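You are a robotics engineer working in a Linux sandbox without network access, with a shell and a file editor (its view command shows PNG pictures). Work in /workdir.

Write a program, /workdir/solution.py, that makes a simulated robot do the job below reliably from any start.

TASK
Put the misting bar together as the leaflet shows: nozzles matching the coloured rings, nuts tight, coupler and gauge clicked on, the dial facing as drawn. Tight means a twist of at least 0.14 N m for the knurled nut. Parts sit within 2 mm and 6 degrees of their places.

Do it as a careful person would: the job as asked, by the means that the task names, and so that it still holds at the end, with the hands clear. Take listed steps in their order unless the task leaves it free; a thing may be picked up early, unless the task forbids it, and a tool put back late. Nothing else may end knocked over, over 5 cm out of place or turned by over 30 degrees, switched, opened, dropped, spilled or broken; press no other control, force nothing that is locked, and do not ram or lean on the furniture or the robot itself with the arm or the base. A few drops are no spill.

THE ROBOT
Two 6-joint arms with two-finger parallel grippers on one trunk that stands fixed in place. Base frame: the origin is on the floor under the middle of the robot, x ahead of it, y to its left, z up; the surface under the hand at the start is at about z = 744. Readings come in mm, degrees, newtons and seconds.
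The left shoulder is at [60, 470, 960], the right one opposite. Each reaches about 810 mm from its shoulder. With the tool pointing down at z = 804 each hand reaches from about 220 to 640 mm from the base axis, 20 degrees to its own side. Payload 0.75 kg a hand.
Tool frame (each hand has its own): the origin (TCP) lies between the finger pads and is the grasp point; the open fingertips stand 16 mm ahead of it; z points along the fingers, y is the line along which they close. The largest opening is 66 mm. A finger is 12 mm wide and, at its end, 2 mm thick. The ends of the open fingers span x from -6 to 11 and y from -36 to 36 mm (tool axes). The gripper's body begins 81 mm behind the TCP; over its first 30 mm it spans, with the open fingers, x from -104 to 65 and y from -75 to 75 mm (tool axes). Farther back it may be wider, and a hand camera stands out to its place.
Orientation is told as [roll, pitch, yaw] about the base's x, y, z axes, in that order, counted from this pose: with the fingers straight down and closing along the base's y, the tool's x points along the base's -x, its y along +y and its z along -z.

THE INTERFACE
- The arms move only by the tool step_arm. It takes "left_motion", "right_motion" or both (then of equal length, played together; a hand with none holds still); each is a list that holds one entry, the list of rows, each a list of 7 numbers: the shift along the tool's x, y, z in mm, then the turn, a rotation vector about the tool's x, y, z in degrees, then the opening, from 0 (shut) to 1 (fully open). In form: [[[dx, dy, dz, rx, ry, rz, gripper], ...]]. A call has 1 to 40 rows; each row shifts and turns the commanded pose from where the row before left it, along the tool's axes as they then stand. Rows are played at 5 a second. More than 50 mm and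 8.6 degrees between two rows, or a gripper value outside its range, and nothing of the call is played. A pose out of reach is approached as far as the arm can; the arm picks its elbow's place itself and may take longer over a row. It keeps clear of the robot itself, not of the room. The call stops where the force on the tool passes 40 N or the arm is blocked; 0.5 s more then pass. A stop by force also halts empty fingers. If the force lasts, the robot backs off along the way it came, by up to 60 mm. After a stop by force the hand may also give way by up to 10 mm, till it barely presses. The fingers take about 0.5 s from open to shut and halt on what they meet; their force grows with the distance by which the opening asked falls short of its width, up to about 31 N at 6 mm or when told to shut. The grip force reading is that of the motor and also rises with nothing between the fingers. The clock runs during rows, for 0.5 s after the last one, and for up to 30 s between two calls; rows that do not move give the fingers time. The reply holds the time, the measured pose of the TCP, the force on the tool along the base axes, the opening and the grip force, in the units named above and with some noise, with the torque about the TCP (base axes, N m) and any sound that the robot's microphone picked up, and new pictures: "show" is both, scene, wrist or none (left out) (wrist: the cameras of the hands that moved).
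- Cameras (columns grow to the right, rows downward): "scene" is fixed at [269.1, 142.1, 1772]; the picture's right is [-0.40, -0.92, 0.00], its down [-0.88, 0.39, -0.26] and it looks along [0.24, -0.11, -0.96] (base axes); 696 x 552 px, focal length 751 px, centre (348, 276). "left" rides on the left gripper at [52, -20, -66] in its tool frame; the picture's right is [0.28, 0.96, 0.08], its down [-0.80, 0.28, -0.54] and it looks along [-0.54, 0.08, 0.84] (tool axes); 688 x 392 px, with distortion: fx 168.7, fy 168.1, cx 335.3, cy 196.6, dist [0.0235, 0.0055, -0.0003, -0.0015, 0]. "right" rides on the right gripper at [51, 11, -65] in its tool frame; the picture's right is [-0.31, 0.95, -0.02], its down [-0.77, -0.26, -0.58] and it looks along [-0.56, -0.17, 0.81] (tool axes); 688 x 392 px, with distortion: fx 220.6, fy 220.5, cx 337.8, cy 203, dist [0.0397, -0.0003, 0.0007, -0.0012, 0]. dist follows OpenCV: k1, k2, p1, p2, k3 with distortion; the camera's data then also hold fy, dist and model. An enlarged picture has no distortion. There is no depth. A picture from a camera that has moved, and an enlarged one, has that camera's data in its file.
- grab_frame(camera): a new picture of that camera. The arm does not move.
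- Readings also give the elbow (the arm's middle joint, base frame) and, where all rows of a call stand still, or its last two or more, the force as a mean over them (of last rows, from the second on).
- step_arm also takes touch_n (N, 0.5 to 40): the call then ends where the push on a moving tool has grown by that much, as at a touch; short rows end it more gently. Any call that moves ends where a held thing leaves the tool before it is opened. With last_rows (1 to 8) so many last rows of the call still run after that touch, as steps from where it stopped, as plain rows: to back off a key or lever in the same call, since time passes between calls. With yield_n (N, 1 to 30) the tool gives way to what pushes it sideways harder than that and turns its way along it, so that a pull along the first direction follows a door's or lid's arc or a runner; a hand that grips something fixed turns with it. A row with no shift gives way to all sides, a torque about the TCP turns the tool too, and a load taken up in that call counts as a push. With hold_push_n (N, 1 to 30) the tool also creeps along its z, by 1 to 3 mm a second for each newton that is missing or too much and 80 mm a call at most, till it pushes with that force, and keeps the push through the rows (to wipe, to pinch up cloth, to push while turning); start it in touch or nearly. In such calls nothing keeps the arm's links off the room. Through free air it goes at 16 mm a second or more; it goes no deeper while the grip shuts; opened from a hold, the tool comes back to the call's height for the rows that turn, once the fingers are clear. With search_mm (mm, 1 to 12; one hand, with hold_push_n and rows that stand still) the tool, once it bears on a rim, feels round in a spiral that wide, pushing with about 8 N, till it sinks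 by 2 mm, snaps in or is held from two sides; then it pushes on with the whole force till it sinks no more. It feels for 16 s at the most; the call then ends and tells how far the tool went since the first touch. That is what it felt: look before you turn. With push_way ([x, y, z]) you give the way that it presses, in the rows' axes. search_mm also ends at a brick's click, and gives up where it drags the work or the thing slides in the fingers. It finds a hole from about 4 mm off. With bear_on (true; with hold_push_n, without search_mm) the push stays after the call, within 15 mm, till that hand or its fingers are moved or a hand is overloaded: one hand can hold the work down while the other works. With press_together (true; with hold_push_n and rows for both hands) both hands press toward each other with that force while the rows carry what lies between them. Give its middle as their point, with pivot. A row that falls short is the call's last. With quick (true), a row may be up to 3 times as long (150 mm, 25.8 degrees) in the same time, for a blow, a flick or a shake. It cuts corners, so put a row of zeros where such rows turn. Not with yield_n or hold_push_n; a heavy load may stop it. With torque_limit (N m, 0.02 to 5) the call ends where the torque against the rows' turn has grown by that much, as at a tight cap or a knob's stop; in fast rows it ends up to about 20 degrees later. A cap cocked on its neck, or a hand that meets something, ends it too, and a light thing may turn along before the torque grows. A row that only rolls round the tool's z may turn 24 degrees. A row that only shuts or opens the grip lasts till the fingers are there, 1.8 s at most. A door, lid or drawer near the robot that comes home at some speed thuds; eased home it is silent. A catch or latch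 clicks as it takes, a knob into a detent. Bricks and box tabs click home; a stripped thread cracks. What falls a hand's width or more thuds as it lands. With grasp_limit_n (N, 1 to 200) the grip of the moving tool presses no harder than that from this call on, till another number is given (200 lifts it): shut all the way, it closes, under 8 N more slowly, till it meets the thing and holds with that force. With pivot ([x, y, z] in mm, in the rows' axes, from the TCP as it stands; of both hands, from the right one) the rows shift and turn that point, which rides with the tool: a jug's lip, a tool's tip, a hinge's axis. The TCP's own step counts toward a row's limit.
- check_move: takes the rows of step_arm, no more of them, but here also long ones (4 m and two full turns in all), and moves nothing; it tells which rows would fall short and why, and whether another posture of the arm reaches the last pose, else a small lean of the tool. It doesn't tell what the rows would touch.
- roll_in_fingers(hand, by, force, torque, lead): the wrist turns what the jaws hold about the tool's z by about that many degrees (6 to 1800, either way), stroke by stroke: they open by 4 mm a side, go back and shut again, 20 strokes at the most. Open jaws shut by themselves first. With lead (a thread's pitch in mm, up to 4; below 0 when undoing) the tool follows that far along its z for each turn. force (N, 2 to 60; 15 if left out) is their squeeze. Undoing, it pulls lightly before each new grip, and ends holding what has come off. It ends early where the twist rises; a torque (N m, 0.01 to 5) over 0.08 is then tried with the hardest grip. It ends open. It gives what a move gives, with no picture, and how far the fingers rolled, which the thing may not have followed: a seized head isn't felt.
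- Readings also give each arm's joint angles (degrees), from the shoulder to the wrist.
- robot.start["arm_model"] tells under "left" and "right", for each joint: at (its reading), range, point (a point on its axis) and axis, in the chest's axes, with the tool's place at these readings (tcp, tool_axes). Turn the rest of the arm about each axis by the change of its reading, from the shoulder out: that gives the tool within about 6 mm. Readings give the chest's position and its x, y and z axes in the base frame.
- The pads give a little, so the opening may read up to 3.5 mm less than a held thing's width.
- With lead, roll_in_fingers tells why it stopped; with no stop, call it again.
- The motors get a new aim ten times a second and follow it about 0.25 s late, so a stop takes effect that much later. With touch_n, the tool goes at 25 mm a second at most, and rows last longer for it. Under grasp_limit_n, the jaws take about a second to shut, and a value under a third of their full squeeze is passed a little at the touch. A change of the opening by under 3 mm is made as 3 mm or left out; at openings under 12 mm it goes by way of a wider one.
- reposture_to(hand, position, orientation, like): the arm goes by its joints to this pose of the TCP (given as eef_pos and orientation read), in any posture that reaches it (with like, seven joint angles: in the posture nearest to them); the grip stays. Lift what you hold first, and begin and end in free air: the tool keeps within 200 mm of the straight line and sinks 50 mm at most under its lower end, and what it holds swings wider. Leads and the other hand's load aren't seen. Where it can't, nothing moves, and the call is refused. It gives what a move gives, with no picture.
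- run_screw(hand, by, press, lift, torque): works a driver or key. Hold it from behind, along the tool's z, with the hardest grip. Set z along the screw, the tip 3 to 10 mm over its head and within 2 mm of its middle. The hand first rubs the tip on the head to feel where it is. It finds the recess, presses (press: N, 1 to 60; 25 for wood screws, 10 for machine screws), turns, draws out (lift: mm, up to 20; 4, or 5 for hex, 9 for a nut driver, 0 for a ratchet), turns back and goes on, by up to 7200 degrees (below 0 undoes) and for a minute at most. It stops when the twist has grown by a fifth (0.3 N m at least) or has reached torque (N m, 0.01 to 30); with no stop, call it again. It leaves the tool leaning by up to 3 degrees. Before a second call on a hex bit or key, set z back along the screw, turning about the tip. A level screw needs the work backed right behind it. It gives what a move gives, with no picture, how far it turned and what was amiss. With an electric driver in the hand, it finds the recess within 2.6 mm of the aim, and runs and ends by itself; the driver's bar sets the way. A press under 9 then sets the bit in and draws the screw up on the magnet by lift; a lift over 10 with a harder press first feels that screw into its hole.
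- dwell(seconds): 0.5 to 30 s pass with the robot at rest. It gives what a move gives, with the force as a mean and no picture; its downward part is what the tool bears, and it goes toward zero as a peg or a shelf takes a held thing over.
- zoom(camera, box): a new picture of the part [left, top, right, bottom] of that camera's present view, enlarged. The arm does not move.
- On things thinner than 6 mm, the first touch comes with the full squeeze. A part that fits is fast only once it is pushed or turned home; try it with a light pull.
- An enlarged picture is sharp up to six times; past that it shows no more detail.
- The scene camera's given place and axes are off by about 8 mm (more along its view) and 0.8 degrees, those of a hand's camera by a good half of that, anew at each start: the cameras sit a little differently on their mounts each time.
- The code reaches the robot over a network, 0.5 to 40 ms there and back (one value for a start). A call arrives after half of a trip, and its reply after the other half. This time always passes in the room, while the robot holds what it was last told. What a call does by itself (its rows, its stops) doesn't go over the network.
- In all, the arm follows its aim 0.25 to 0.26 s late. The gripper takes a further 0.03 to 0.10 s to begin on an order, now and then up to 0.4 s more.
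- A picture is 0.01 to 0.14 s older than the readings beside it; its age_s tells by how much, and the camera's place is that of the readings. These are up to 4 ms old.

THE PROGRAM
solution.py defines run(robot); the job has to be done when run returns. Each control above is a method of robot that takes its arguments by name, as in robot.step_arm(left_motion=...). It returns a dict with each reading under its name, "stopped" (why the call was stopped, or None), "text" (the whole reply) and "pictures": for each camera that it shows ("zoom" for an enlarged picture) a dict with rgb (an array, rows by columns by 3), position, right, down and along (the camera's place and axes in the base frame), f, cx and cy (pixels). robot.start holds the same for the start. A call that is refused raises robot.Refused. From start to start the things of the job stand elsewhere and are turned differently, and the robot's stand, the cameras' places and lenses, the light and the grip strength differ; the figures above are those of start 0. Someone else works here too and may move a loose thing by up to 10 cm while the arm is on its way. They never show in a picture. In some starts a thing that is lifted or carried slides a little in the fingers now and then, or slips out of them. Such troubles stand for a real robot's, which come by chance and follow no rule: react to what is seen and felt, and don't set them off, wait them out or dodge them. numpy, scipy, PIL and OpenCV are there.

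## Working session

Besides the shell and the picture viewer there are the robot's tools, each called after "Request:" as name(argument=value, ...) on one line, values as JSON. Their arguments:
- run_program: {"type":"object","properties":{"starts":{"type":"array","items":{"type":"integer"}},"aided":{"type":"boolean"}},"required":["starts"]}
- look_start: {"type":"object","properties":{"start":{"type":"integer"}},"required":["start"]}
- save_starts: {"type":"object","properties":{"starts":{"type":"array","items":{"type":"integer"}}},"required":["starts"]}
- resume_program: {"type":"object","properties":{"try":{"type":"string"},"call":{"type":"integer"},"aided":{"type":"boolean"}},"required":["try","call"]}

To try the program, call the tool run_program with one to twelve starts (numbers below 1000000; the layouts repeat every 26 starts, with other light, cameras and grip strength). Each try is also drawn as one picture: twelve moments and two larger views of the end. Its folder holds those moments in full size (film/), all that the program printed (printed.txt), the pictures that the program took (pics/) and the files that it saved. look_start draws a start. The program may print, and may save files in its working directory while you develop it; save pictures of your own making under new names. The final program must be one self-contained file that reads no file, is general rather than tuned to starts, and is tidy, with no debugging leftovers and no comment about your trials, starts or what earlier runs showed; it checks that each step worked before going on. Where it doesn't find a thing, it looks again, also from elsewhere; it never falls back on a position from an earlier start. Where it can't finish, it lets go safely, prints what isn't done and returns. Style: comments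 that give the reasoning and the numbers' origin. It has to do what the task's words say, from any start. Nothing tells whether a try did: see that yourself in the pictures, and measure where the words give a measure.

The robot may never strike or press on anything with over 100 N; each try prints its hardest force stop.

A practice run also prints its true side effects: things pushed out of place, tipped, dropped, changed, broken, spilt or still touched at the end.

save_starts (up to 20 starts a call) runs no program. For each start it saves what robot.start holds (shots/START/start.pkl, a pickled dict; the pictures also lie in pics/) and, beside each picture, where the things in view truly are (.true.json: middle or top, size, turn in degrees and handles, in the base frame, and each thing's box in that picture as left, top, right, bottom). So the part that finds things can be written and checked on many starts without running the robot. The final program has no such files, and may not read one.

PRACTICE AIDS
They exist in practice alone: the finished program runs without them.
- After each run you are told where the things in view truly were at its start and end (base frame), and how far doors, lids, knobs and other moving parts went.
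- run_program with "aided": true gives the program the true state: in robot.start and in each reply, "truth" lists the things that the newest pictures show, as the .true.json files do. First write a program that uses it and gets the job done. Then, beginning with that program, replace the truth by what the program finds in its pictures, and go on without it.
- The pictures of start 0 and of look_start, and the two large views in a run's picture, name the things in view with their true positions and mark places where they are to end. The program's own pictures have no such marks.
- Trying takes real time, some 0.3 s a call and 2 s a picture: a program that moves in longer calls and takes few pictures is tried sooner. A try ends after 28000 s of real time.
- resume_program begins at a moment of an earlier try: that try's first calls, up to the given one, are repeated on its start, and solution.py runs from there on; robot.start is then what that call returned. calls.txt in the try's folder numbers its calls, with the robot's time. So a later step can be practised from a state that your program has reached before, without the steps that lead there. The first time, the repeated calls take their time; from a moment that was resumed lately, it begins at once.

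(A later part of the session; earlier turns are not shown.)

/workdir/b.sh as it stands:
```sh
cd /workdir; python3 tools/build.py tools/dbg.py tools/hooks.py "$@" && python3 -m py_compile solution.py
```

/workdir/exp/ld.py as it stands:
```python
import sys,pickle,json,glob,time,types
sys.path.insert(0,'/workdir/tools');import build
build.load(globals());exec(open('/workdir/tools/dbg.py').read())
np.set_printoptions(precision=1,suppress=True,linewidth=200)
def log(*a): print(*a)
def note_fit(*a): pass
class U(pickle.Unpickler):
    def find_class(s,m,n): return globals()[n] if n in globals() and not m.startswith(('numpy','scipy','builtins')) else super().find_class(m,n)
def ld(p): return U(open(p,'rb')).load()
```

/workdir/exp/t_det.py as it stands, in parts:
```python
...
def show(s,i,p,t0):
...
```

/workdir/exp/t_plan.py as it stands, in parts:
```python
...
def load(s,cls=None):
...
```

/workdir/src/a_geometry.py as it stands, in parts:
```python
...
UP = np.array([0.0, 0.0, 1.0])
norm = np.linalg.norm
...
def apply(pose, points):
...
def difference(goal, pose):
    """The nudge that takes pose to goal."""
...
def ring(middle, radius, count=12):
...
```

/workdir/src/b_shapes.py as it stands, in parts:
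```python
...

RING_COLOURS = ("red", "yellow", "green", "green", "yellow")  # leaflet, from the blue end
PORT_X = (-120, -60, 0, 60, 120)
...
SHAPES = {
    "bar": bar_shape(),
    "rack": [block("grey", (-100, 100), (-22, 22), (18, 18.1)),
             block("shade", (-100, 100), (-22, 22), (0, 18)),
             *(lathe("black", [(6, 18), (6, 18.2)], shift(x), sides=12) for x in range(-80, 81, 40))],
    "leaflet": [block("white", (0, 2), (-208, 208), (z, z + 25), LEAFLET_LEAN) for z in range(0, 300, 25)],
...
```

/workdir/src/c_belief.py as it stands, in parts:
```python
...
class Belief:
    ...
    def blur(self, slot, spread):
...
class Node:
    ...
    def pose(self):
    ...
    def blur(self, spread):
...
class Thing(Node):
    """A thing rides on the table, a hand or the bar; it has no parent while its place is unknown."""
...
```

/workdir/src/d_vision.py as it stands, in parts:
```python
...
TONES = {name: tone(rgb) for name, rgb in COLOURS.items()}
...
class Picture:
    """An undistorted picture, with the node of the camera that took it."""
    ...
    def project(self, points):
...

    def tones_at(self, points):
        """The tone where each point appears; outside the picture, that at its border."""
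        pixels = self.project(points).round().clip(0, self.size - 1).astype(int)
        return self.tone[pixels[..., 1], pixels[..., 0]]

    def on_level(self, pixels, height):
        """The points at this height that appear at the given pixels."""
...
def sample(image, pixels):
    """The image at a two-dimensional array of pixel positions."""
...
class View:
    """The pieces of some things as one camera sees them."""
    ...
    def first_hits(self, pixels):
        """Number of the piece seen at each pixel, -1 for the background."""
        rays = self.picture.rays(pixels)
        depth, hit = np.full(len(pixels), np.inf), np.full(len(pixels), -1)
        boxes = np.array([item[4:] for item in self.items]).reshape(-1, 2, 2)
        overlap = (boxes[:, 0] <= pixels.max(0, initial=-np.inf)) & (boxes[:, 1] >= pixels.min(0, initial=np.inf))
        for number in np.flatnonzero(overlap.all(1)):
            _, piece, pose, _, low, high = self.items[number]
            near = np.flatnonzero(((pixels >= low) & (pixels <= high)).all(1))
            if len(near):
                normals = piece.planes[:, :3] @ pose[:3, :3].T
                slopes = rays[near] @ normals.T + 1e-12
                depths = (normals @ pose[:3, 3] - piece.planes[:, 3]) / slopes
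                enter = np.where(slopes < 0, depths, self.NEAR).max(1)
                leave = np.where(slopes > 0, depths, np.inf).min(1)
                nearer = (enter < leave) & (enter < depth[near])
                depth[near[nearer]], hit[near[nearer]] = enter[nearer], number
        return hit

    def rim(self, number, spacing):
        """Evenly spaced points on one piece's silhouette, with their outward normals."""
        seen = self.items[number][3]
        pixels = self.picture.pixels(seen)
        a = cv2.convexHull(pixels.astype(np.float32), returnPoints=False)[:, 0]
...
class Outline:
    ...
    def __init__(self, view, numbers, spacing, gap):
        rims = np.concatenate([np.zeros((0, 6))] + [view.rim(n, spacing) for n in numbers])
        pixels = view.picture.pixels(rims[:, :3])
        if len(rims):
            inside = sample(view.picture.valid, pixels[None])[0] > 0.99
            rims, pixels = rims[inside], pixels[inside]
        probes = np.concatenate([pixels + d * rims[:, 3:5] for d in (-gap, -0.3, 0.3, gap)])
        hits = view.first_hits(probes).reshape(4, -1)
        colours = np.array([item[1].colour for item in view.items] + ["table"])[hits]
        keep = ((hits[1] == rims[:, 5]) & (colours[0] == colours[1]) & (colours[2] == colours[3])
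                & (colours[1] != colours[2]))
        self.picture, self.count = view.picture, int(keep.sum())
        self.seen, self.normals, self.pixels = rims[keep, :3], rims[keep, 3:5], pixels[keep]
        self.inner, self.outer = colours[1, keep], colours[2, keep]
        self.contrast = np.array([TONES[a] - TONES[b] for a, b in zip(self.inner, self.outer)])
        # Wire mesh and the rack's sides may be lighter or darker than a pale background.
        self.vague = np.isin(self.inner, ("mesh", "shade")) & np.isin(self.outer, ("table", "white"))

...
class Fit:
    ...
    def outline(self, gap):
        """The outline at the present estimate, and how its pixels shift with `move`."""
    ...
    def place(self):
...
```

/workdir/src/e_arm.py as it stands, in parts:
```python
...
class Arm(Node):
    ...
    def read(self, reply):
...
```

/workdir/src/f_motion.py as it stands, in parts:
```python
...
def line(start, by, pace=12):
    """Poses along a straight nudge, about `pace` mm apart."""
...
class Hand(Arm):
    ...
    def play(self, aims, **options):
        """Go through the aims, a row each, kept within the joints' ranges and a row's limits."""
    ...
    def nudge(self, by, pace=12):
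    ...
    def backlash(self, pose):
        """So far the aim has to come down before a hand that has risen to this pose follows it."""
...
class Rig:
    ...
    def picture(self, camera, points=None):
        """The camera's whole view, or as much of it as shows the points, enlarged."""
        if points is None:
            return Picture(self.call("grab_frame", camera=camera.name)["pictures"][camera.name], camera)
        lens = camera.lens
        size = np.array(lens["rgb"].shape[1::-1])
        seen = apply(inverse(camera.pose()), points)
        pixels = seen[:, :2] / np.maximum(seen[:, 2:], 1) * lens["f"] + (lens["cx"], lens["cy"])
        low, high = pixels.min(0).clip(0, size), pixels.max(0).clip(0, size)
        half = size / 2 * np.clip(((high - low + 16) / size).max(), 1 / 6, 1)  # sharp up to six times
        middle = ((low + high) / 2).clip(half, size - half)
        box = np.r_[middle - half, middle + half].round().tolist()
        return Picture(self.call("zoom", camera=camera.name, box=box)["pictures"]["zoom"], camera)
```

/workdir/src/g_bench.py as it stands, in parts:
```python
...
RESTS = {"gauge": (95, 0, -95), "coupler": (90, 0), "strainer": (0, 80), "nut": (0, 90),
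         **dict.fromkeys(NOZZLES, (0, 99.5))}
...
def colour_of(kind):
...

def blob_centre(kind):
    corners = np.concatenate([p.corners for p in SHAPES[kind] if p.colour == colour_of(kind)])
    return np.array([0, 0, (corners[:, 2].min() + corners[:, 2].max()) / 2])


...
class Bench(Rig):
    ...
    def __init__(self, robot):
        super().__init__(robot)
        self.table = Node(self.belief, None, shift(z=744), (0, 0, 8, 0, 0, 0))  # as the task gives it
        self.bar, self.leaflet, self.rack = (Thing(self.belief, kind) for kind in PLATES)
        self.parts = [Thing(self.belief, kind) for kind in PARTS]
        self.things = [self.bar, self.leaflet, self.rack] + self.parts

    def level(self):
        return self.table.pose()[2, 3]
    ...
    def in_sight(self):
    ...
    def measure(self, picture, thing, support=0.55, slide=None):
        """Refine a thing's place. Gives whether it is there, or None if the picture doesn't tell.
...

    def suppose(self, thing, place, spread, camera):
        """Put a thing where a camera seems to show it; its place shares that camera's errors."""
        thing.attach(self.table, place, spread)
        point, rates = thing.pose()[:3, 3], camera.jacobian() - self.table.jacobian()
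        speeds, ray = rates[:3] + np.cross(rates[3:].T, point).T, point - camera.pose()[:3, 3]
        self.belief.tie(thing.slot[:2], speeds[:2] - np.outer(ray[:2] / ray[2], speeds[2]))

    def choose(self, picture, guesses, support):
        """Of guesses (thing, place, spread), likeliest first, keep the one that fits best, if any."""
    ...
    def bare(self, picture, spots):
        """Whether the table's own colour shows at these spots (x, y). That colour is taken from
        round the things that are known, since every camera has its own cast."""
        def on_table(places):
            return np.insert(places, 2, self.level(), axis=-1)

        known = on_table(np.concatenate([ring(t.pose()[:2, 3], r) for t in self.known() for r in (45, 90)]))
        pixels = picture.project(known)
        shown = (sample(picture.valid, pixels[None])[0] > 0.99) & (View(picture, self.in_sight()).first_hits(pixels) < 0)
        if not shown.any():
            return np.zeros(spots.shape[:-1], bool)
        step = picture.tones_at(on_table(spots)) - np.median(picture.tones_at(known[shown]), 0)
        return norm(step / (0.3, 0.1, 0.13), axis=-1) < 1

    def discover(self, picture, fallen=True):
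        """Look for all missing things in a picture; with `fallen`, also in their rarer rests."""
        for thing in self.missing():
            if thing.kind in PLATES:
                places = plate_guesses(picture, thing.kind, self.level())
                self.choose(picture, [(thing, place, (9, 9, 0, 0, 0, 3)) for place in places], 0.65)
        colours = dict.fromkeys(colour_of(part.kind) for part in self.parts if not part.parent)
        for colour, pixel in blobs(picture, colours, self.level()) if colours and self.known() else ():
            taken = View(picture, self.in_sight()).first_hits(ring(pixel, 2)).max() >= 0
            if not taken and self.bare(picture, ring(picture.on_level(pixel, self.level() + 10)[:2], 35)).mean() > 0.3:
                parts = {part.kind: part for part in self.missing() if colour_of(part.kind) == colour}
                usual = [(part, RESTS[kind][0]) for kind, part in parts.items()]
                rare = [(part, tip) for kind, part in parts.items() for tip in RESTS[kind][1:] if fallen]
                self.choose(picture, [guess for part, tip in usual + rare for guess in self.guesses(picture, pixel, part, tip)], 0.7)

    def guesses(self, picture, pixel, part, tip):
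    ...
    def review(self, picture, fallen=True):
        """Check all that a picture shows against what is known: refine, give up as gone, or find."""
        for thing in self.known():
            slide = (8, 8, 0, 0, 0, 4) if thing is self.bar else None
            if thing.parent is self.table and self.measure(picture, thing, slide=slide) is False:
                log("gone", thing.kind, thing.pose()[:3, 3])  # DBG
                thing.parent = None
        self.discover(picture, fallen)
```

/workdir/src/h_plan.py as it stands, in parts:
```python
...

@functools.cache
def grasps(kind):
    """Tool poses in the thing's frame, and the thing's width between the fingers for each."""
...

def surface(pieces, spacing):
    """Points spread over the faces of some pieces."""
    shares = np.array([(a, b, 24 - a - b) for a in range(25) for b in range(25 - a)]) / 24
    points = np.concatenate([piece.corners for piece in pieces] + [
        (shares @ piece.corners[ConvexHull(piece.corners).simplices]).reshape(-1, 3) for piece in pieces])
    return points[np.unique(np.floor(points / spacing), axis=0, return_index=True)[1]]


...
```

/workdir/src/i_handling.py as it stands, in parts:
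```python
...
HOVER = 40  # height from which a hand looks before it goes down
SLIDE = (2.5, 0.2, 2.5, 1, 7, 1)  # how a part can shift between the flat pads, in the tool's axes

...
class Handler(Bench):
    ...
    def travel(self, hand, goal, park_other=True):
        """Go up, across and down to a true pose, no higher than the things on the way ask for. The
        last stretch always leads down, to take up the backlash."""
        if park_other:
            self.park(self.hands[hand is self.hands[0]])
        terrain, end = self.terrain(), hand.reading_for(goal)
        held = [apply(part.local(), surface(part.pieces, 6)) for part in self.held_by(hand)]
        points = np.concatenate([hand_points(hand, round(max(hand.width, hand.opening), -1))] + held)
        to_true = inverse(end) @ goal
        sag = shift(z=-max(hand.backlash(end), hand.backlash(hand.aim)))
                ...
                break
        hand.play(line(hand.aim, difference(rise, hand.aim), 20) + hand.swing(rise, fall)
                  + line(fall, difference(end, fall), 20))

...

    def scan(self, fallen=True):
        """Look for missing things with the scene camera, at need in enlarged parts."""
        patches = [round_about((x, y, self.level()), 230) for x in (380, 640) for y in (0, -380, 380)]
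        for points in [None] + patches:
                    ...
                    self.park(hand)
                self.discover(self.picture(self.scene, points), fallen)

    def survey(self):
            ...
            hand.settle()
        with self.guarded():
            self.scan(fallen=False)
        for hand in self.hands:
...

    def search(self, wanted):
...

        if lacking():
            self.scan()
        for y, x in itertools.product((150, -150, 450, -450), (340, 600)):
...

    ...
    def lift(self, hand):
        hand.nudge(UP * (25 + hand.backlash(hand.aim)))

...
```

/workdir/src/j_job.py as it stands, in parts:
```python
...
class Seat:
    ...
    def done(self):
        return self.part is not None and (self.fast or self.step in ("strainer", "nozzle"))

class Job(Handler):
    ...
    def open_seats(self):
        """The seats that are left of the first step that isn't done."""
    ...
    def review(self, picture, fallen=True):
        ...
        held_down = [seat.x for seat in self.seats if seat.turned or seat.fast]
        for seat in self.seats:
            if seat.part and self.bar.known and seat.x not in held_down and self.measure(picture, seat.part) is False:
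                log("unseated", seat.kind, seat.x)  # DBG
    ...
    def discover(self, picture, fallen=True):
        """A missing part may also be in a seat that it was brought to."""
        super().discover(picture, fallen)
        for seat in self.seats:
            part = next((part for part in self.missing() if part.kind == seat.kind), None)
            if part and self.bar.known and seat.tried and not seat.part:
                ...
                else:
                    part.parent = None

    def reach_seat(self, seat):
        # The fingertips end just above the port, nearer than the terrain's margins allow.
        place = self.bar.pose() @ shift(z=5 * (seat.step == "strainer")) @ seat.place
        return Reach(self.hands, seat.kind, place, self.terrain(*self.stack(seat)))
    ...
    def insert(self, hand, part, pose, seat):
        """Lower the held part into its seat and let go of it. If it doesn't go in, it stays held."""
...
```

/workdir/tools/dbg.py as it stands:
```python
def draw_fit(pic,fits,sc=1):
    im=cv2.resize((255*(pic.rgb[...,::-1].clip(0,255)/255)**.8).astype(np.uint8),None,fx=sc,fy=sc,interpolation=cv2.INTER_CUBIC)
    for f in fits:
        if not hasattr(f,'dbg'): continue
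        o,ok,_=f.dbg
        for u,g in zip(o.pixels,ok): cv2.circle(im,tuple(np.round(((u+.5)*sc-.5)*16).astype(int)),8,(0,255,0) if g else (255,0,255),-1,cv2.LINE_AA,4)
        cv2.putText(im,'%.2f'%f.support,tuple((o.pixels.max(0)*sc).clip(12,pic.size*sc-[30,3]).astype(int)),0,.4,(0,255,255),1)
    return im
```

```bash
cd /workdir && cat > /tmp/e1.py <<'EOF'
import sys;sys.path.insert(0,'tools');from sub import *
sub('j','return self.part is not None and (self.fast or self.step in ("strainer", "nozzle"))','return bool(self.part and (self.fast or self.step in ("strainer", "nozzle")))')
sub('j','seat.x not in held_down and self.measure(picture, seat.part) is False:','seat.x not in held_down and self.vanished(picture, seat.part):')
sub('j','''        super().discover(picture, fallen)
        for seat in self.seats:
            part = next(''','''        for seat in self.seats:
            part = next(''')
sub('j','''                else:
                    part.parent = None

    def reach_seat''','''                else:
                    part.parent = None
        super().discover(picture, fallen)

    def reach_seat''')
sub('d','''        return hit

    def rim(''','''        return hit

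    def colours(self, hits):
        return np.array([item[1].colour for item in self.items] + ["table"])[hits]

    def rim(''')
sub('d','''np.array([item[1].colour for item in view.items] + ["table"])[hits]
        keep''','''view.colours(hits)
        keep''')
sub('d','''    def tones_at(self, points):''','''    def shows(self, pixels):
        return sample(self.valid, pixels[None])[0] > 0.99 if len(pixels) else np.zeros(0, bool)

    def tones_at(self, points):''')
sub('d','''        if len(rims):
            inside = sample(view.picture.valid, pixels[None])[0] > 0.99
            rims, pixels = rims[inside], pixels[inside]
''','''        shown = view.picture.shows(pixels)
        rims, pixels = rims[shown], pixels[shown]
''')
sub('g','(sample(picture.valid, pixels[None])[0] > 0.99) & (View','picture.shows(pixels) & (View')
sub('g','''    def suppose(self''','''    def vanished(self, picture, part):
        """Whether a part's colour is lacking where it should show. For one that stands among others
        right in front of the camera, this tells more surely than its outline."""
        own = colour_of(part.kind)
        pixels = picture.project(apply(part.pose(), surface([p for p in part.pieces if p.colour == own], 3)))
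        without = View(picture, [thing for thing in self.in_sight() if thing is not part])
        behind, front = (view.colours(view.first_hits(pixels)) for view in (without, View(picture, [part], without)))
        telling = picture.shows(pixels) & (front == own) & (behind != own)
        if telling.mean() < 0.3 or np.ptp(pixels, axis=0).min() < 12:
            return False
        tones = sample(picture.tone, pixels[None, telling])[0]
        there = norm(tones - TONES[own], axis=1) < norm(tones - [TONES[c] for c in behind[telling]], axis=1)
        note_there(part, there.mean(), telling.mean(), np.ptp(pixels, axis=0).min())  # DBG
        return there.mean() < 0.25

    def suppose(self''')
sub('g','''        self.things = [self.bar, self.leaflet, self.rack] + self.parts
''','''        self.things = [self.bar, self.leaflet, self.rack] + self.parts
        self.refuted = []  # spots at which a thing turned out not to be
''')
sub('g','''            if not taken and self.bare(picture, ring(picture.on_level(pixel, self.level() + 10)[:2], 35)).mean() > 0.3:
''','''            spot = picture.on_level(pixel, self.level() + 10)[:2]
            if not taken and self.bare(picture, ring(spot, 35)).mean() > 0.3:
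''')
sub('g','''                self.choose(picture, [guess for part, tip in usual + rare for guess in self.guesses(picture, pixel, part, tip)], 0.7)
''','''                guesses = [guess for part, tip in usual + rare for guess in self.guesses(picture, pixel, part, tip)]
                doubts = sum(norm(spot - other) < 30 for other in self.refuted)  # don't be fooled twice
                self.choose(picture, guesses, min(0.7 + 0.1 * doubts, 0.88))
''')
sub('g','''                log("gone", thing.kind, thing.pose()[:3, 3])  # DBG
''','''                log("gone", thing.kind, thing.pose()[:3, 3])  # DBG
                self.refuted.append(thing.pose()[:2, 3])
''')
sub('i','''    def scan(self, fallen=True):
        """Look for missing things with the scene camera, at need in enlarged parts."""''','''    def scan(self):
        """Look for missing things with the scene camera, at need in enlarged parts. It is too far off
        to tell a part that has fallen over from other dark or coloured specks."""''')
sub('i','self.discover(self.picture(self.scene, points), fallen)','self.discover(self.picture(self.scene, points), fallen=False)')
sub('i','self.scan(fallen=False)','self.scan()')
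sub('i','''                  + line(fall, difference(end, fall), 20))''','''                  + line(fall, difference(end, fall), 20) + [end] * REST)''')
sub('i','''        hand.nudge(UP * (25 + hand.backlash(hand.aim)))''','''        way = line(hand.aim, UP * (25 + hand.backlash(hand.aim)))
        hand.play(way + way[-1:] * REST)''')
sub('i','''SLIDE = (''','''REST = 2  # still rows after a move: a picture is up to 0.14 s older than the readings
SLIDE = (''')
sub('f','''        if points is None:
            return Picture(''','''        if camera.parent:
            camera.parent.blur((0.15, 0.15, 0.15, 0.05, 0.05, 0.05))  # a soft arm is never quite still
        if points is None:
            return Picture(''')
EOF
python3 /tmp/e1.py
# move surface() to shapes
python3 - <<'EOF'
import re
h=open('/workdir/src/h_plan.py').read()
i=h.index('def surface(');j=h.index('@functools.cache\ndef hand_points')
s=h[i:j];open('/workdir/src/h_plan.py','w').write(h[:i]+h[j:])
b=open('/workdir/src/b_shapes.py').read()
b=b.replace('RING_COLOURS = (',s+'RING_COLOURS = (',1);open('/workdir/src/b_shapes.py','w').write(b)
EOF
cat >> tools/hooks.py <<'EOF'
_T=open('there.txt','w');HYP=[0]
def note_there(part,a,b,c): print(NC[0],HYP[0],part.kind.replace(' ','_'),int(part.place[0,3]),'%.2f %.2f %d'%(a,b,c),file=_T,flush=True)
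EOF
cat > exp/hyp.py <<'EOF'
_rev=Job.review
def _review(self,picture,fallen=True):
    _rev(self,picture,fallen)
    if not self.bar.known or self.table_outline is None: return
    HYP[0]=1
    for seat in self.open_seats():
        if not seat.part:
            t=Thing.__new__(Thing);t.belief,t.parent,t.place,t.kind=self.belief,self.bar,seat.place,seat.kind;t.slot=self.hands[0].body.slot
            self.vanished(picture,t)
    HYP[0]=0
Job.review=_review
EOF
bash b.sh exp/hyp.py; python3 - <<'EOF'
import time
exec(open('/workdir/exp/ld.py').read())
for k in ('nut','strainer','gauge'):
    t=time.time();print(len(surface(SHAPES[k],3)),time.time()-t)
EOF
```

```text
440 0.05884289741516113
224 0.13985276222229004
1121 0.21578645706176758
```

```bash
cd /workdir && cat > /tmp/e2.py <<'EOF'
import sys;sys.path.insert(0,'tools');from sub import *
sub('g','''def blob_centre(kind):
    corners = np.concatenate([p.corners for p in SHAPES[kind] if p.colour == colour_of(kind)])
    return np.array([0, 0, (corners[:, 2].min() + corners[:, 2].max()) / 2])
''','''@functools.cache
def coloured_points(kind):
    return surface([piece for piece in SHAPES[kind] if piece.colour == colour_of(kind)], 3)


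def blob_centre(kind):
    heights = coloured_points(kind)[:, 2]
    return np.array([0, 0, (heights.min() + heights.max()) / 2])
''')
sub('g','surface([p for p in part.pieces if p.colour == own], 3)','coloured_points(part.kind)')
EOF
python3 - <<'EOF'
exec(open('/workdir/exp/ld.py').read())
print([blob_centre(k)[2] for k in RESTS])
EOF
python3 /tmp/e2.py; python3 - <<'EOF'
exec(open('/workdir/exp/ld.py').read())
print([blob_centre(k)[2] for k in RESTS])
EOF
bash b.sh exp/hyp.py
```

```text
[np.float64(11.675), np.float64(11.675), np.float64(29.45), np.float64(10.675), np.float64(9.45), np.float64(9.45), np.float64(9.45)]
[np.float64(11.675), np.float64(11.675), np.float64(29.449999999999996), np.float64(10.675), np.float64(9.45), np.float64(9.45), np.float64(9.45)]
```

Request:
run_program(starts=[21,22,24,30])

```text
start 21: the program ran to its end; ended at 2076 s after 1144 calls; force stops 0; side effects: none; picture: runs/039_start21/film.png
truly, at the start (base frame, mm): misting bar middle [533.0, 31.0, 778.0], turned -90.0 degrees; strainer middle [333.0, 232.0, 765.0], turned -135.0 degrees; red nozzle middle [371.0, -309.0, 756.0], turned -114.0 degrees; strainer middle [329.0, 119.0, 765.0], turned 13.0 degrees; yellow nozzle middle [382.0, -406.0, 756.0], turned 134.0 degrees; strainer middle [477.0, 323.0, 765.0], turned -11.0 degrees; green nozzle middle [341.0, 196.0, 756.0], turned -104.0 degrees; strainer middle [604.0, 80.0, 765.0], turned 85.0 degrees; green nozzle middle [385.0, -53.0, 756.0], turned -171.0 degrees; strainer middle [443.0, 326.0, 765.0], turned 154.0 degrees; yellow nozzle middle [614.0, -168.0, 756.0], turned 137.0 degrees; knurled nut middle [401.0, -361.0, 757.0], turned 54.0 degrees; knurled nut middle [444.0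, 15.0, 757.0], turned -92.0 degrees; knurled nut middle [368.0, -269.0, 757.0], turned 13.0 degrees; knurled nut middle [329.0, -237.0, 757.0], turned -14.0 degrees; knurled nut middle [536.0, -233.0, 757.0], turned -32.0 degrees
truly, at the end (base frame, mm): misting bar middle [515.0, 33.0, 778.0], turned -94.0 degrees; red nozzle middle [523.0, 152.0, 829.0], turned -86.0 degrees; yellow nozzle middle [507.0, -87.0, 829.0], turned -98.0 degrees; green nozzle middle [515.0, 33.0, 829.0], turned 176.0 degrees; green nozzle middle [511.0, -27.0, 829.0], turned -148.0 degrees; yellow nozzle middle [519.0, 93.0, 829.0], turned 51.0 degrees; knurled nut middle [507.0, -87.0, 815.0], turned 8.0 degrees; knurled nut middle [523.0, 152.0, 815.0], turned -122.0 degrees; knurled nut middle [515.0, 33.0, 815.0], turned -28.0 degrees; knurled nut middle [511.0, -27.0, 815.0], turned -77.0 degrees; knurled nut middle [519.0, 93.0, 815.0], turned -19.0 degrees; hose coupler middle [528.0, 220.0, 815.0], turned 49.0 degrees; pressure gauge middle [503.0, -155.0, 827.0], turned -94.0 degrees; strainer holder middle [407.0, 189.0, 756.0], turned -94.0 degrees
The misting bar is assembled.

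start 22: the program ran to its end; ended at 1590 s after 798 calls; force stops 0; side effects: none; picture: runs/039_start22/film.png
truly, at the start (base frame, mm): misting bar middle [486.0, 125.0, 770.0], turned -88.0 degrees; strainer middle [307.0, -83.0, 756.0], turned -31.0 degrees; red nozzle middle [403.0, -17.0, 747.0], turned -78.0 degrees; strainer middle [584.0, 98.0, 756.0], turned -97.0 degrees; yellow nozzle middle [343.0, -245.0, 747.0], turned -86.0 degrees; strainer middle [240.0, 282.0, 756.0], turned 61.0 degrees; green nozzle middle [342.0, 96.0, 747.0], turned -178.0 degrees; strainer middle [269.0, 103.0, 756.0], turned 102.0 degrees; green nozzle middle [440.0, -188.0, 747.0], turned -118.0 degrees; strainer middle [410.0, 174.0, 756.0], turned -44.0 degrees; yellow nozzle middle [281.0, 60.0, 747.0], turned 43.0 degrees; knurled nut middle [652.0, -296.0, 748.0], turned 12.0 degrees; knurled nut middle [405.0, -136.0, 748.0], turned -77.0 degrees; knurled nut middle [409.0, -299.0, 748.0], turned 122.0 degrees; knurled nut middle [419.0, -90.0, 748.0], turned -48.0 degrees; knurled nut middle [579.0, -166.0, 748.0], turned 153.0 degrees
truly, at the end (base frame, mm): misting bar middle [438.0, 144.0, 770.0], turned -94.0 degrees; red nozzle middle [447.0, 264.0, 820.0], turned -122.0 degrees; yellow nozzle middle [429.0, 25.0, 820.0], turned -144.0 degrees; green nozzle middle [438.0, 144.0, 820.0], turned 0.0 degrees; green nozzle middle [434.0, 85.0, 820.0], turned -158.0 degrees; yellow nozzle middle [442.0, 204.0, 820.0], turned -48.0 degrees; knurled nut middle [430.0, 24.0, 806.0], turned 63.0 degrees; knurled nut middle [442.0, 204.0, 806.0], turned -95.0 degrees; knurled nut middle [434.0, 84.0, 806.0], turned 92.0 degrees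; knurled nut middle [446.0, 264.0, 806.0], turned -70.0 degrees; knurled nut middle [438.0, 144.0, 806.0], turned 150.0 degrees; hose coupler middle [451.0, 331.0, 807.0], turned 85.0 degrees; pressure gauge middle [425.0, -44.0, 818.0], turned -94.0 degrees; strainer holder middle [329.0, 233.0, 748.0], turned -84.0 degrees
The misting bar is assembled.

start 24: the program ran to its end; ended at 1786 s after 923 calls; force stops 0; side effects: none; picture: runs/039_start24/film.png
truly, at the start (base frame, mm): misting bar middle [576.0, 168.0, 766.0], turned 91.0 degrees; strainer middle [414.0, 93.0, 753.0], turned -133.0 degrees; red nozzle middle [419.0, -120.0, 744.0], turned 93.0 degrees; strainer middle [520.0, 390.0, 753.0], turned -129.0 degrees; yellow nozzle middle [463.0, -67.0, 744.0], turned -133.0 degrees; strainer middle [432.0, 450.0, 753.0], turned -180.0 degrees; green nozzle middle [335.0, 132.0, 744.0], turned -42.0 degrees; strainer middle [416.0, 419.0, 753.0], turned -137.0 degrees; green nozzle middle [389.0, 144.0, 744.0], turned 26.0 degrees; strainer middle [326.0, 192.0, 753.0], turned -146.0 degrees; yellow nozzle middle [406.0, -241.0, 744.0], turned 147.0 degrees; knurled nut middle [477.0, 11.0, 745.0], turned -145.0 degrees; knurled nut middle [410.0, 10.0, 745.0], turned -119.0 degrees; knurled nut middle [464.0, -308.0, 745.0], turned 70.0 degrees; knurled nut middle [311.0, 410.0, 745.0], turned 137.0 degrees; knurled nut middle [486.0, -211.0, 745.0], turned 34.0 degrees
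truly, at the end (base frame, mm): misting bar middle [511.0, 191.0, 766.0], turned 86.0 degrees; red nozzle middle [503.0, 72.0, 817.0], turned 86.0 degrees; yellow nozzle middle [507.0, 131.0, 817.0], turned -118.0 degrees; green nozzle middle [511.0, 191.0, 817.0], turned -83.0 degrees; green nozzle middle [515.0, 251.0, 817.0], turned 1.0 degrees; yellow nozzle middle [519.0, 311.0, 817.0], turned -71.0 degrees; knurled nut middle [507.0, 132.0, 803.0], turned -171.0 degrees; knurled nut middle [515.0, 251.0, 803.0], turned -122.0 degrees; knurled nut middle [511.0, 191.0, 803.0], turned -142.0 degrees; knurled nut middle [519.0, 311.0, 803.0], turned 20.0 degrees; knurled nut middle [503.0, 72.0, 803.0], turned 88.0 degrees; hose coupler middle [499.0, 4.0, 803.0], turned 166.0 degrees; pressure gauge middle [524.0, 379.0, 815.0], turned 86.0 degrees; strainer holder middle [457.0, 244.0, 744.0], turned -86.0 degrees
The misting bar is assembled.

start 30: the program ran to its end; ended at 1788 s after 914 calls; force stops 0; side effects: none; picture: runs/039_start30/film.png
truly, at the start (base frame, mm): misting bar middle [530.0, -32.0, 764.0], turned -91.0 degrees; strainer middle [444.0, -81.0, 750.0], turned 97.0 degrees; red nozzle middle [503.0, -343.0, 741.0], turned 63.0 degrees; strainer middle [437.0, 241.0, 750.0], turned -63.0 degrees; yellow nozzle middle [376.0, -95.0, 741.0], turned 174.0 degrees; strainer middle [586.0, 197.0, 750.0], turned 161.0 degrees; green nozzle middle [418.0, -196.0, 741.0], turned 143.0 degrees; strainer middle [360.0, 221.0, 750.0], turned 90.0 degrees; green nozzle middle [460.0, 160.0, 741.0], turned 24.0 degrees; strainer middle [289.0, -100.0, 750.0], turned 35.0 degrees; yellow nozzle middle [352.0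, 60.0, 741.0], turned -117.0 degrees; knurled nut middle [621.0, -125.0, 743.0], turned -129.0 degrees; knurled nut middle [377.0, -142.0, 743.0], turned 35.0 degrees; knurled nut middle [387.0, -375.0, 743.0], turned -139.0 degrees; knurled nut middle [325.0, -440.0, 743.0], turned 94.0 degrees; knurled nut middle [403.0, -287.0, 743.0], turned 166.0 degrees
truly, at the end (base frame, mm): misting bar middle [446.0, -39.0, 764.0], turned -81.0 degrees; red nozzle middle [427.0, 79.0, 814.0], turned 40.0 degrees; yellow nozzle middle [464.0, -157.0, 814.0], turned 160.0 degrees; green nozzle middle [455.0, -98.0, 814.0], turned -171.0 degrees; green nozzle middle [445.0, -39.0, 814.0], turned 77.0 degrees; yellow nozzle middle [436.0, 20.0, 814.0], turned -152.0 degrees; knurled nut middle [446.0, -39.0, 801.0], turned -103.0 degrees; knurled nut middle [427.0, 80.0, 801.0], turned 19.0 degrees; knurled nut middle [455.0, -98.0, 801.0], turned -179.0 degrees; knurled nut middle [464.0, -158.0, 801.0], turned -8.0 degrees; knurled nut middle [436.0, 20.0, 801.0], turned 155.0 degrees; hose coupler middle [416.0, 147.0, 801.0], turned -138.0 degrees; pressure gauge middle [475.0, -225.0, 812.0], turned -81.0 degrees
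The misting bar is assembled.
```

```bash
cd /workdir; python3 tools/summ.py 039 1800; python3 - <<'EOF'
import glob,numpy as np,collections
D=collections.defaultdict(list)
for f in glob.glob('/workdir/runs/039*/there.txt'):
    for l in open(f):
        w=l.split();D[w[2].split('_')[0],w[1]].append(float(w[4]))
for k in sorted(D): print(k,len(D[k]),np.percentile(D[k],[0,1,5,25,50,75,90,100]).round(2))
EOF
```

```text
== 039_start21 strokes 44 4:0.29 2:0.28 2:0.33 2:0.27 3:0.27
18 gone gauge [724.5 -292.2 756.4] ; 210 gone nut [432.9 16.8 742.6] ; 238 slid bar 0.04 0.92 [7.3 -1.5 0. 0. 0. -0.4] ; 249 inserted yellow nozzle -60 7.19 ; 260 landed 2 [3.2 0.9 2.9 0.1 -0.3 -0.1] ; 264 inserted yellow nozzle -60 6.53 ; 267 gone bar [531.7 29.9 742.1] ; 476 inserted nut -60 8.46 ; 491 inserted nut -60 10.85 ; 513 slid bar 0.15 0.88 [-6. 0.9 0. 0. 0. 0.4] ; 1052 unseated coupler -188 ; 1054 reseated coupler -188 ; 1062 snap@22 ; 1084 landed 1 [-3.9 -0.7 -5.4 -1.4 3.2 0.1] ; 1089 landed 2 [-2.3 -1.6 2.2 -1.3 2.6 0.5] ; 1092 inserted gauge 188 17.81 ; 1140 snap@22
== 039_start22 strokes 26 3:0.27 4:0.27 4:0.28 2:0.34 2:0.53
7 gone strainer [588.2 92.7 741.8] ; 77 gone nut [417.9 -94.1 739.1] ; 255 gone nut [648.7 -302.9 739.3] ; 328 inserted nut 60 8.14 ; 739 snap@15 ; 794 snap@22
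== 039_start24 strokes 33 2:0.30 3:0.30 3:0.29 2:0.29 3:0.29
49 inserted strainer 120 2.04 ; 513 ROOM a nut can't be turned 13.25 [-34.6 20.] ; 857 snap@22 ; 919 snap@15
== 039_start30 strokes 34 3:0.32 4:0.27 4:0.49 4:0.28 5:0.32
36 landed 1 [1.9 -2.1 0.6 -0.6 -0.2 -0.4] ; 143 landed 1 [2.6 -1.8 3.4 -0.3 0. -0.4] ; 230 gone green nozzle [456.9 157.5 729.9] ; 590 gone rack [401. 95. 730.4] ; 828 snap@22 ; 831 LEG gauge [639.8 71.4] left cost 20.7 to [381.6 -100. 745.4] lean [40.6 40.3] ; 910 snap@26
('coupler', '0') 7 [0.2  0.22 0.3  0.62 0.72 0.8  0.83 0.88]
('coupler', '1') 2 [0.01 0.01 0.02 0.06 0.11 0.15 0.18 0.2 ]
('gauge', '1') 3 [0.01 0.01 0.01 0.01 0.01 0.04 0.07 0.08]
('green', '0') 156 [0.36 0.58 0.67 0.86 0.91 0.94 0.98 1.  ]
('green', '1') 42 [0.   0.   0.   0.   0.   0.01 0.02 0.17]
('nut', '0') 230 [0.49 0.55 0.68 0.8  0.88 0.94 0.97 1.  ]
('nut', '1') 91 [0.02 0.02 0.04 0.06 0.1  0.13 0.18 0.43]
('red', '0') 27 [0.65 0.7  0.83 0.88 0.91 0.94 0.96 0.98]
('red', '1') 28 [0.   0.   0.   0.   0.   0.   0.   0.36]
('strainer', '0') 246 [0.26 0.38 0.49 0.67 0.74 0.81 0.86 1.  ]
('strainer', '1') 88 [0.   0.   0.   0.   0.   0.   0.01 0.03]
('yellow', '0') 144 [0.57 0.63 0.8  0.89 0.92 0.96 1.   1.  ]
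('yellow', '1') 38 [0.   0.   0.   0.   0.   0.   0.   0.04]
```

View /workdir/runs/039_start30/film.png

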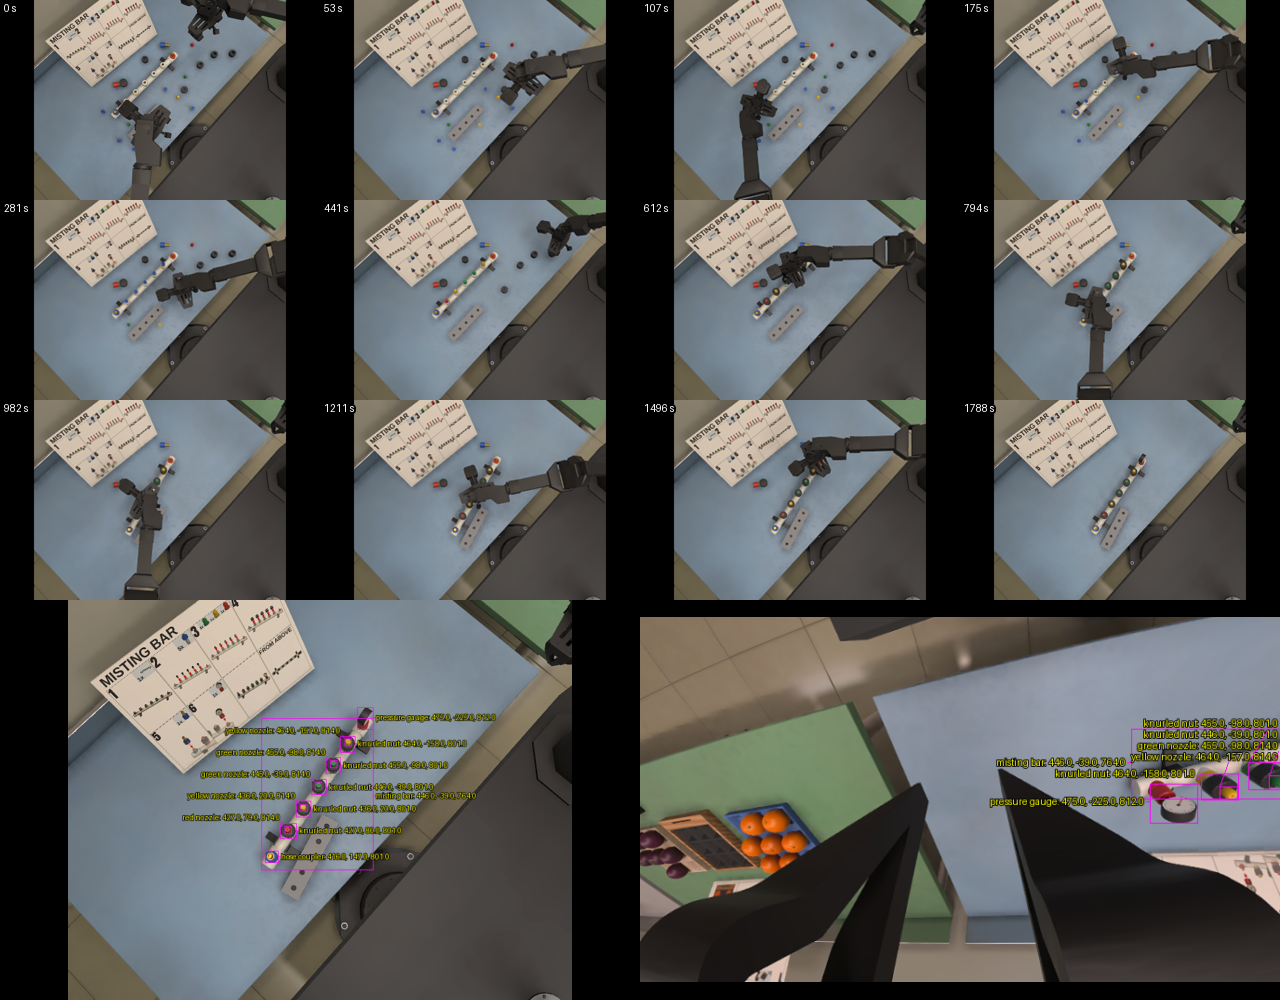

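```bash
cd /workdir && for r in 30 22 21; do echo == $r; grep -E " stroke " runs/039_start$r/log.txt | sed -E 's/ +/ /g;s/\[ /[/g;s/ \]/]/g;s/stroke //;s/nut //;s/bar //' | tr '\n' ';'; echo; done; grep -h "holder" shots/4/*.true.json | head -2; python3 - <<'EOF'
import json,glob
for f in glob.glob('/workdir/shots/4/**/*scene*.true.json',recursive=True):
    t=json.load(open(f))
    t=t if isinstance(t,list) else t.get('things',t)
    print([x for x in t if 'holder' in str(x)])
EOF
```

```text
== 30
414 -120 left 115 63.58 [523.4 -36.9] -90.43;424 -120 left 120 62.86 [519.6 -36.2] -89.11;434 -120 left 130 62.14 [516.1 -36.2] -87.90;444 -120 left 140 61.37 [512.1 -35.9] -86.46;454 -120 left 140 60.50 [509.5 -34.5] -85.59;465 -120 left 150 59.66 [505.8 -33.2] -84.36;475 -120 left 165 58.74 [502. -31.3] -83.08;486 -120 left 190 57.69 [500.2 -30.] -81.94;499 -60 left 110 63.69 [498.7 -30.1] -81.65;509 -60 left 110 62.89 [494.4 -28.9] -80.56;519 -60 left 105 62.32 [490.8 -27.2] -79.71;529 -60 left 125 61.66 [486.6 -25.1] -78.63;539 -60 left 125 61.03 [481. -22.9] -77.71;549 -60 left 135 60.33 [478.1 -20.7] -77.51;559 -60 left 130 59.50 [473.6 -15.9] -76.97;569 -60 left 150 58.70 [470.6 -14.3] -76.39;579 -60 left 155 57.90 [468.5 -12.] -75.97;594 0 right 115 63.84 [468.9 -12.5] -77.28;604 0 right 120 63.21 [466.4 -14.8] -76.89;619 0 right 115 62.51 [463.9 -17.4] -76.19;630 0 right 115 61.83 [462.1 -21.6] -76.57;640 0 right 125 61.11 [459.8 -24.3] -76.39;650 0 right 135 60.33 [457.1 -28.7] -76.59;661 0 right 130 59.54 [454.5 -31.4] -77.27;672 0 right 140 58.80 [452. -34.2] -77.40;680 0 right 150 58.23 [448.6 -37.1] -77.33;695 60 right 335 63.63 [449. -36.8] -79.15;707 60 right 335 61.69 [449. -36.7] -79.35;719 60 right 335 59.79 [449.4 -36.9] -79.21;731 60 right 335 57.98 [449.1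 -37.6] -79.31;745 120 right 335 63.64 [447.2 -39.1] -80.31;757 120 right 335 61.75 [446.1 -39.5] -80.82;769 120 right 335 59.77 [446. -39.8] -80.90;781 120 right 335 57.93 [445.9 -40.] -80.94;
== 22
409 -120 left 335 63.62 [486.2 120.6] -88.34;421 -120 left 340 61.79 [485.4 120.5] -87.98;433 -120 left 335 59.93 [484.8 120.] -87.99;445 -120 left 335 58.03 [483.8 120.4] -87.70;458 -60 left 335 63.76 [480.6 121.2] -86.35;470 -60 left 335 61.86 [480. 121.] -86.25;482 -60 left 335 59.87 [478.9 121.9] -85.94;494 -60 left 335 58.04 [478.2 122.1] -85.65;508 0 left 335 63.68 [475.9 123.6] -84.92;520 0 left 335 61.65 [475.7 123.8] -84.92;532 0 left 335 59.80 [475.7 123.7] -84.89;544 0 left 335 58.01 [475.2 124.] -84.92;558 60 left 150 63.73 [472.4 126.2] -84.74;570 60 left 160 62.80 [468.3 129.5] -85.84;582 60 left 190 61.82 [464.7 131.8] -86.84;593 60 left 335 60.89 [464.6 132.] -86.92;606 60 left 335 58.99 [464.6 132.] -86.92;619 120 left 115 63.79 [463. 132.9] -87.30;630 120 left 110 63.13 [460.1 133.8] -88.29;640 120 left 115 62.54 [458.4 132.9] -88.89;651 120 left 115 61.95 [456. 134.6] -89.66;661 120 left 125 61.21 [454. 134.7] -90.33;671 120 left 125 60.56 [452.1 135.7] -91.07;682 120 left 120 59.74 [448.6 137.1] -92.31;693 120 left 135 59.06 [446.6 138.1] -93.06;703 120 left 150 58.33 [444. 138.9] -94.09;
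== 21
518 -120 left 335 63.43 [518.5 32.2] -90.88;530 -120 left 335 61.21 [517.4 32.7] -90.47;542 -120 left 335 58.99 [517.5 32.6] -90.55;554 -120 left 335 57.16 [517.3 32.6] -90.57;569 -60 left 125 63.42 [517.2 33.2] -90.35;581 -60 left 125 62.71 [516.9 33.4] -90.07;594 -60 left 130 62.01 [517. 33.9] -90.07;606 -60 left 130 61.32 [517.2 34.5] -89.97;618 -60 left 130 60.50 [516.6 34.1] -89.39;630 -60 left 130 59.77 [515.7 33.9] -88.90;647 -60 left 145 59.19 [514.5 33.7] -88.39;659 -60 left 135 58.29 [514. 35.1] -88.10;671 -60 left 140 57.56 [513.2 36.6] -87.84;683 0 left 95 63.50 [513.8 36.2] -87.84;695 0 left 95 63.04 [512.6 36.5] -88.23;706 0 left 95 62.47 [512.2 37.3] -88.15;717 0 left 110 62.03 [512.2 38.] -88.14;728 0 left 110 61.42 [514.5 38.2] -88.75;741 0 left 110 60.80 [516.7 38.5] -89.19;753 0 left 90 60.17 [517.2 37.6] -89.31;765 0 left 90 59.67 [518.3 36.6] -89.88;776 0 left 100 59.22 [518.2 37.8] -89.88;787 0 left 90 58.60 [518.3 38.4] -89.66;798 0 left 90 58.12 [518.8 38.9] -89.79;811 0 left 90 57.61 [518.6 37.7] -89.79;824 60 right 100 63.32 [518.5 38.9] -89.09;835 60 right 95 62.82 [517. 39.] -89.31;843 60 right 85 62.48 [515.5 38.6] -89.60;856 60 right 100 62.19 [519.6 41.3] -89.63;866 60 right 95 61.50 [519.9 40.8] -89.49;877 60 right 95 60.69 [518.7 39.6] -89.41;888 60 right 95 60.16 [517.7 38.5] -89.55;898 60 right 100 59.89 [518.1 38.6] -88.93;908 60 right 95 59.02 [517.5 38.5] -88.36;919 60 right 95 58.69 [515.4 38.4] -89.07;930 60 right 100 58.38 [513.5 38.1] -89.67;938 60 right 90 57.70 [512.5 36.9] -90.04;951 120 right 140 63.37 [512. 35.2] -90.84;963 120 right 145 62.56 [510. 34.6] -91.79;975 120 right 155 61.98 [510. 34.7] -91.87;987 120 right 155 60.97 [508.7 34.6] -92.53;999 120 right 155 59.96 [507.4 34.6] -92.98;1007 120 right 160 59.20 [506.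 34.8] -93.84;1020 120 right 170 58.54 [506.8 35.8] -94.04;
[]grep: shots/4/*.true.json: No such file or directory
```

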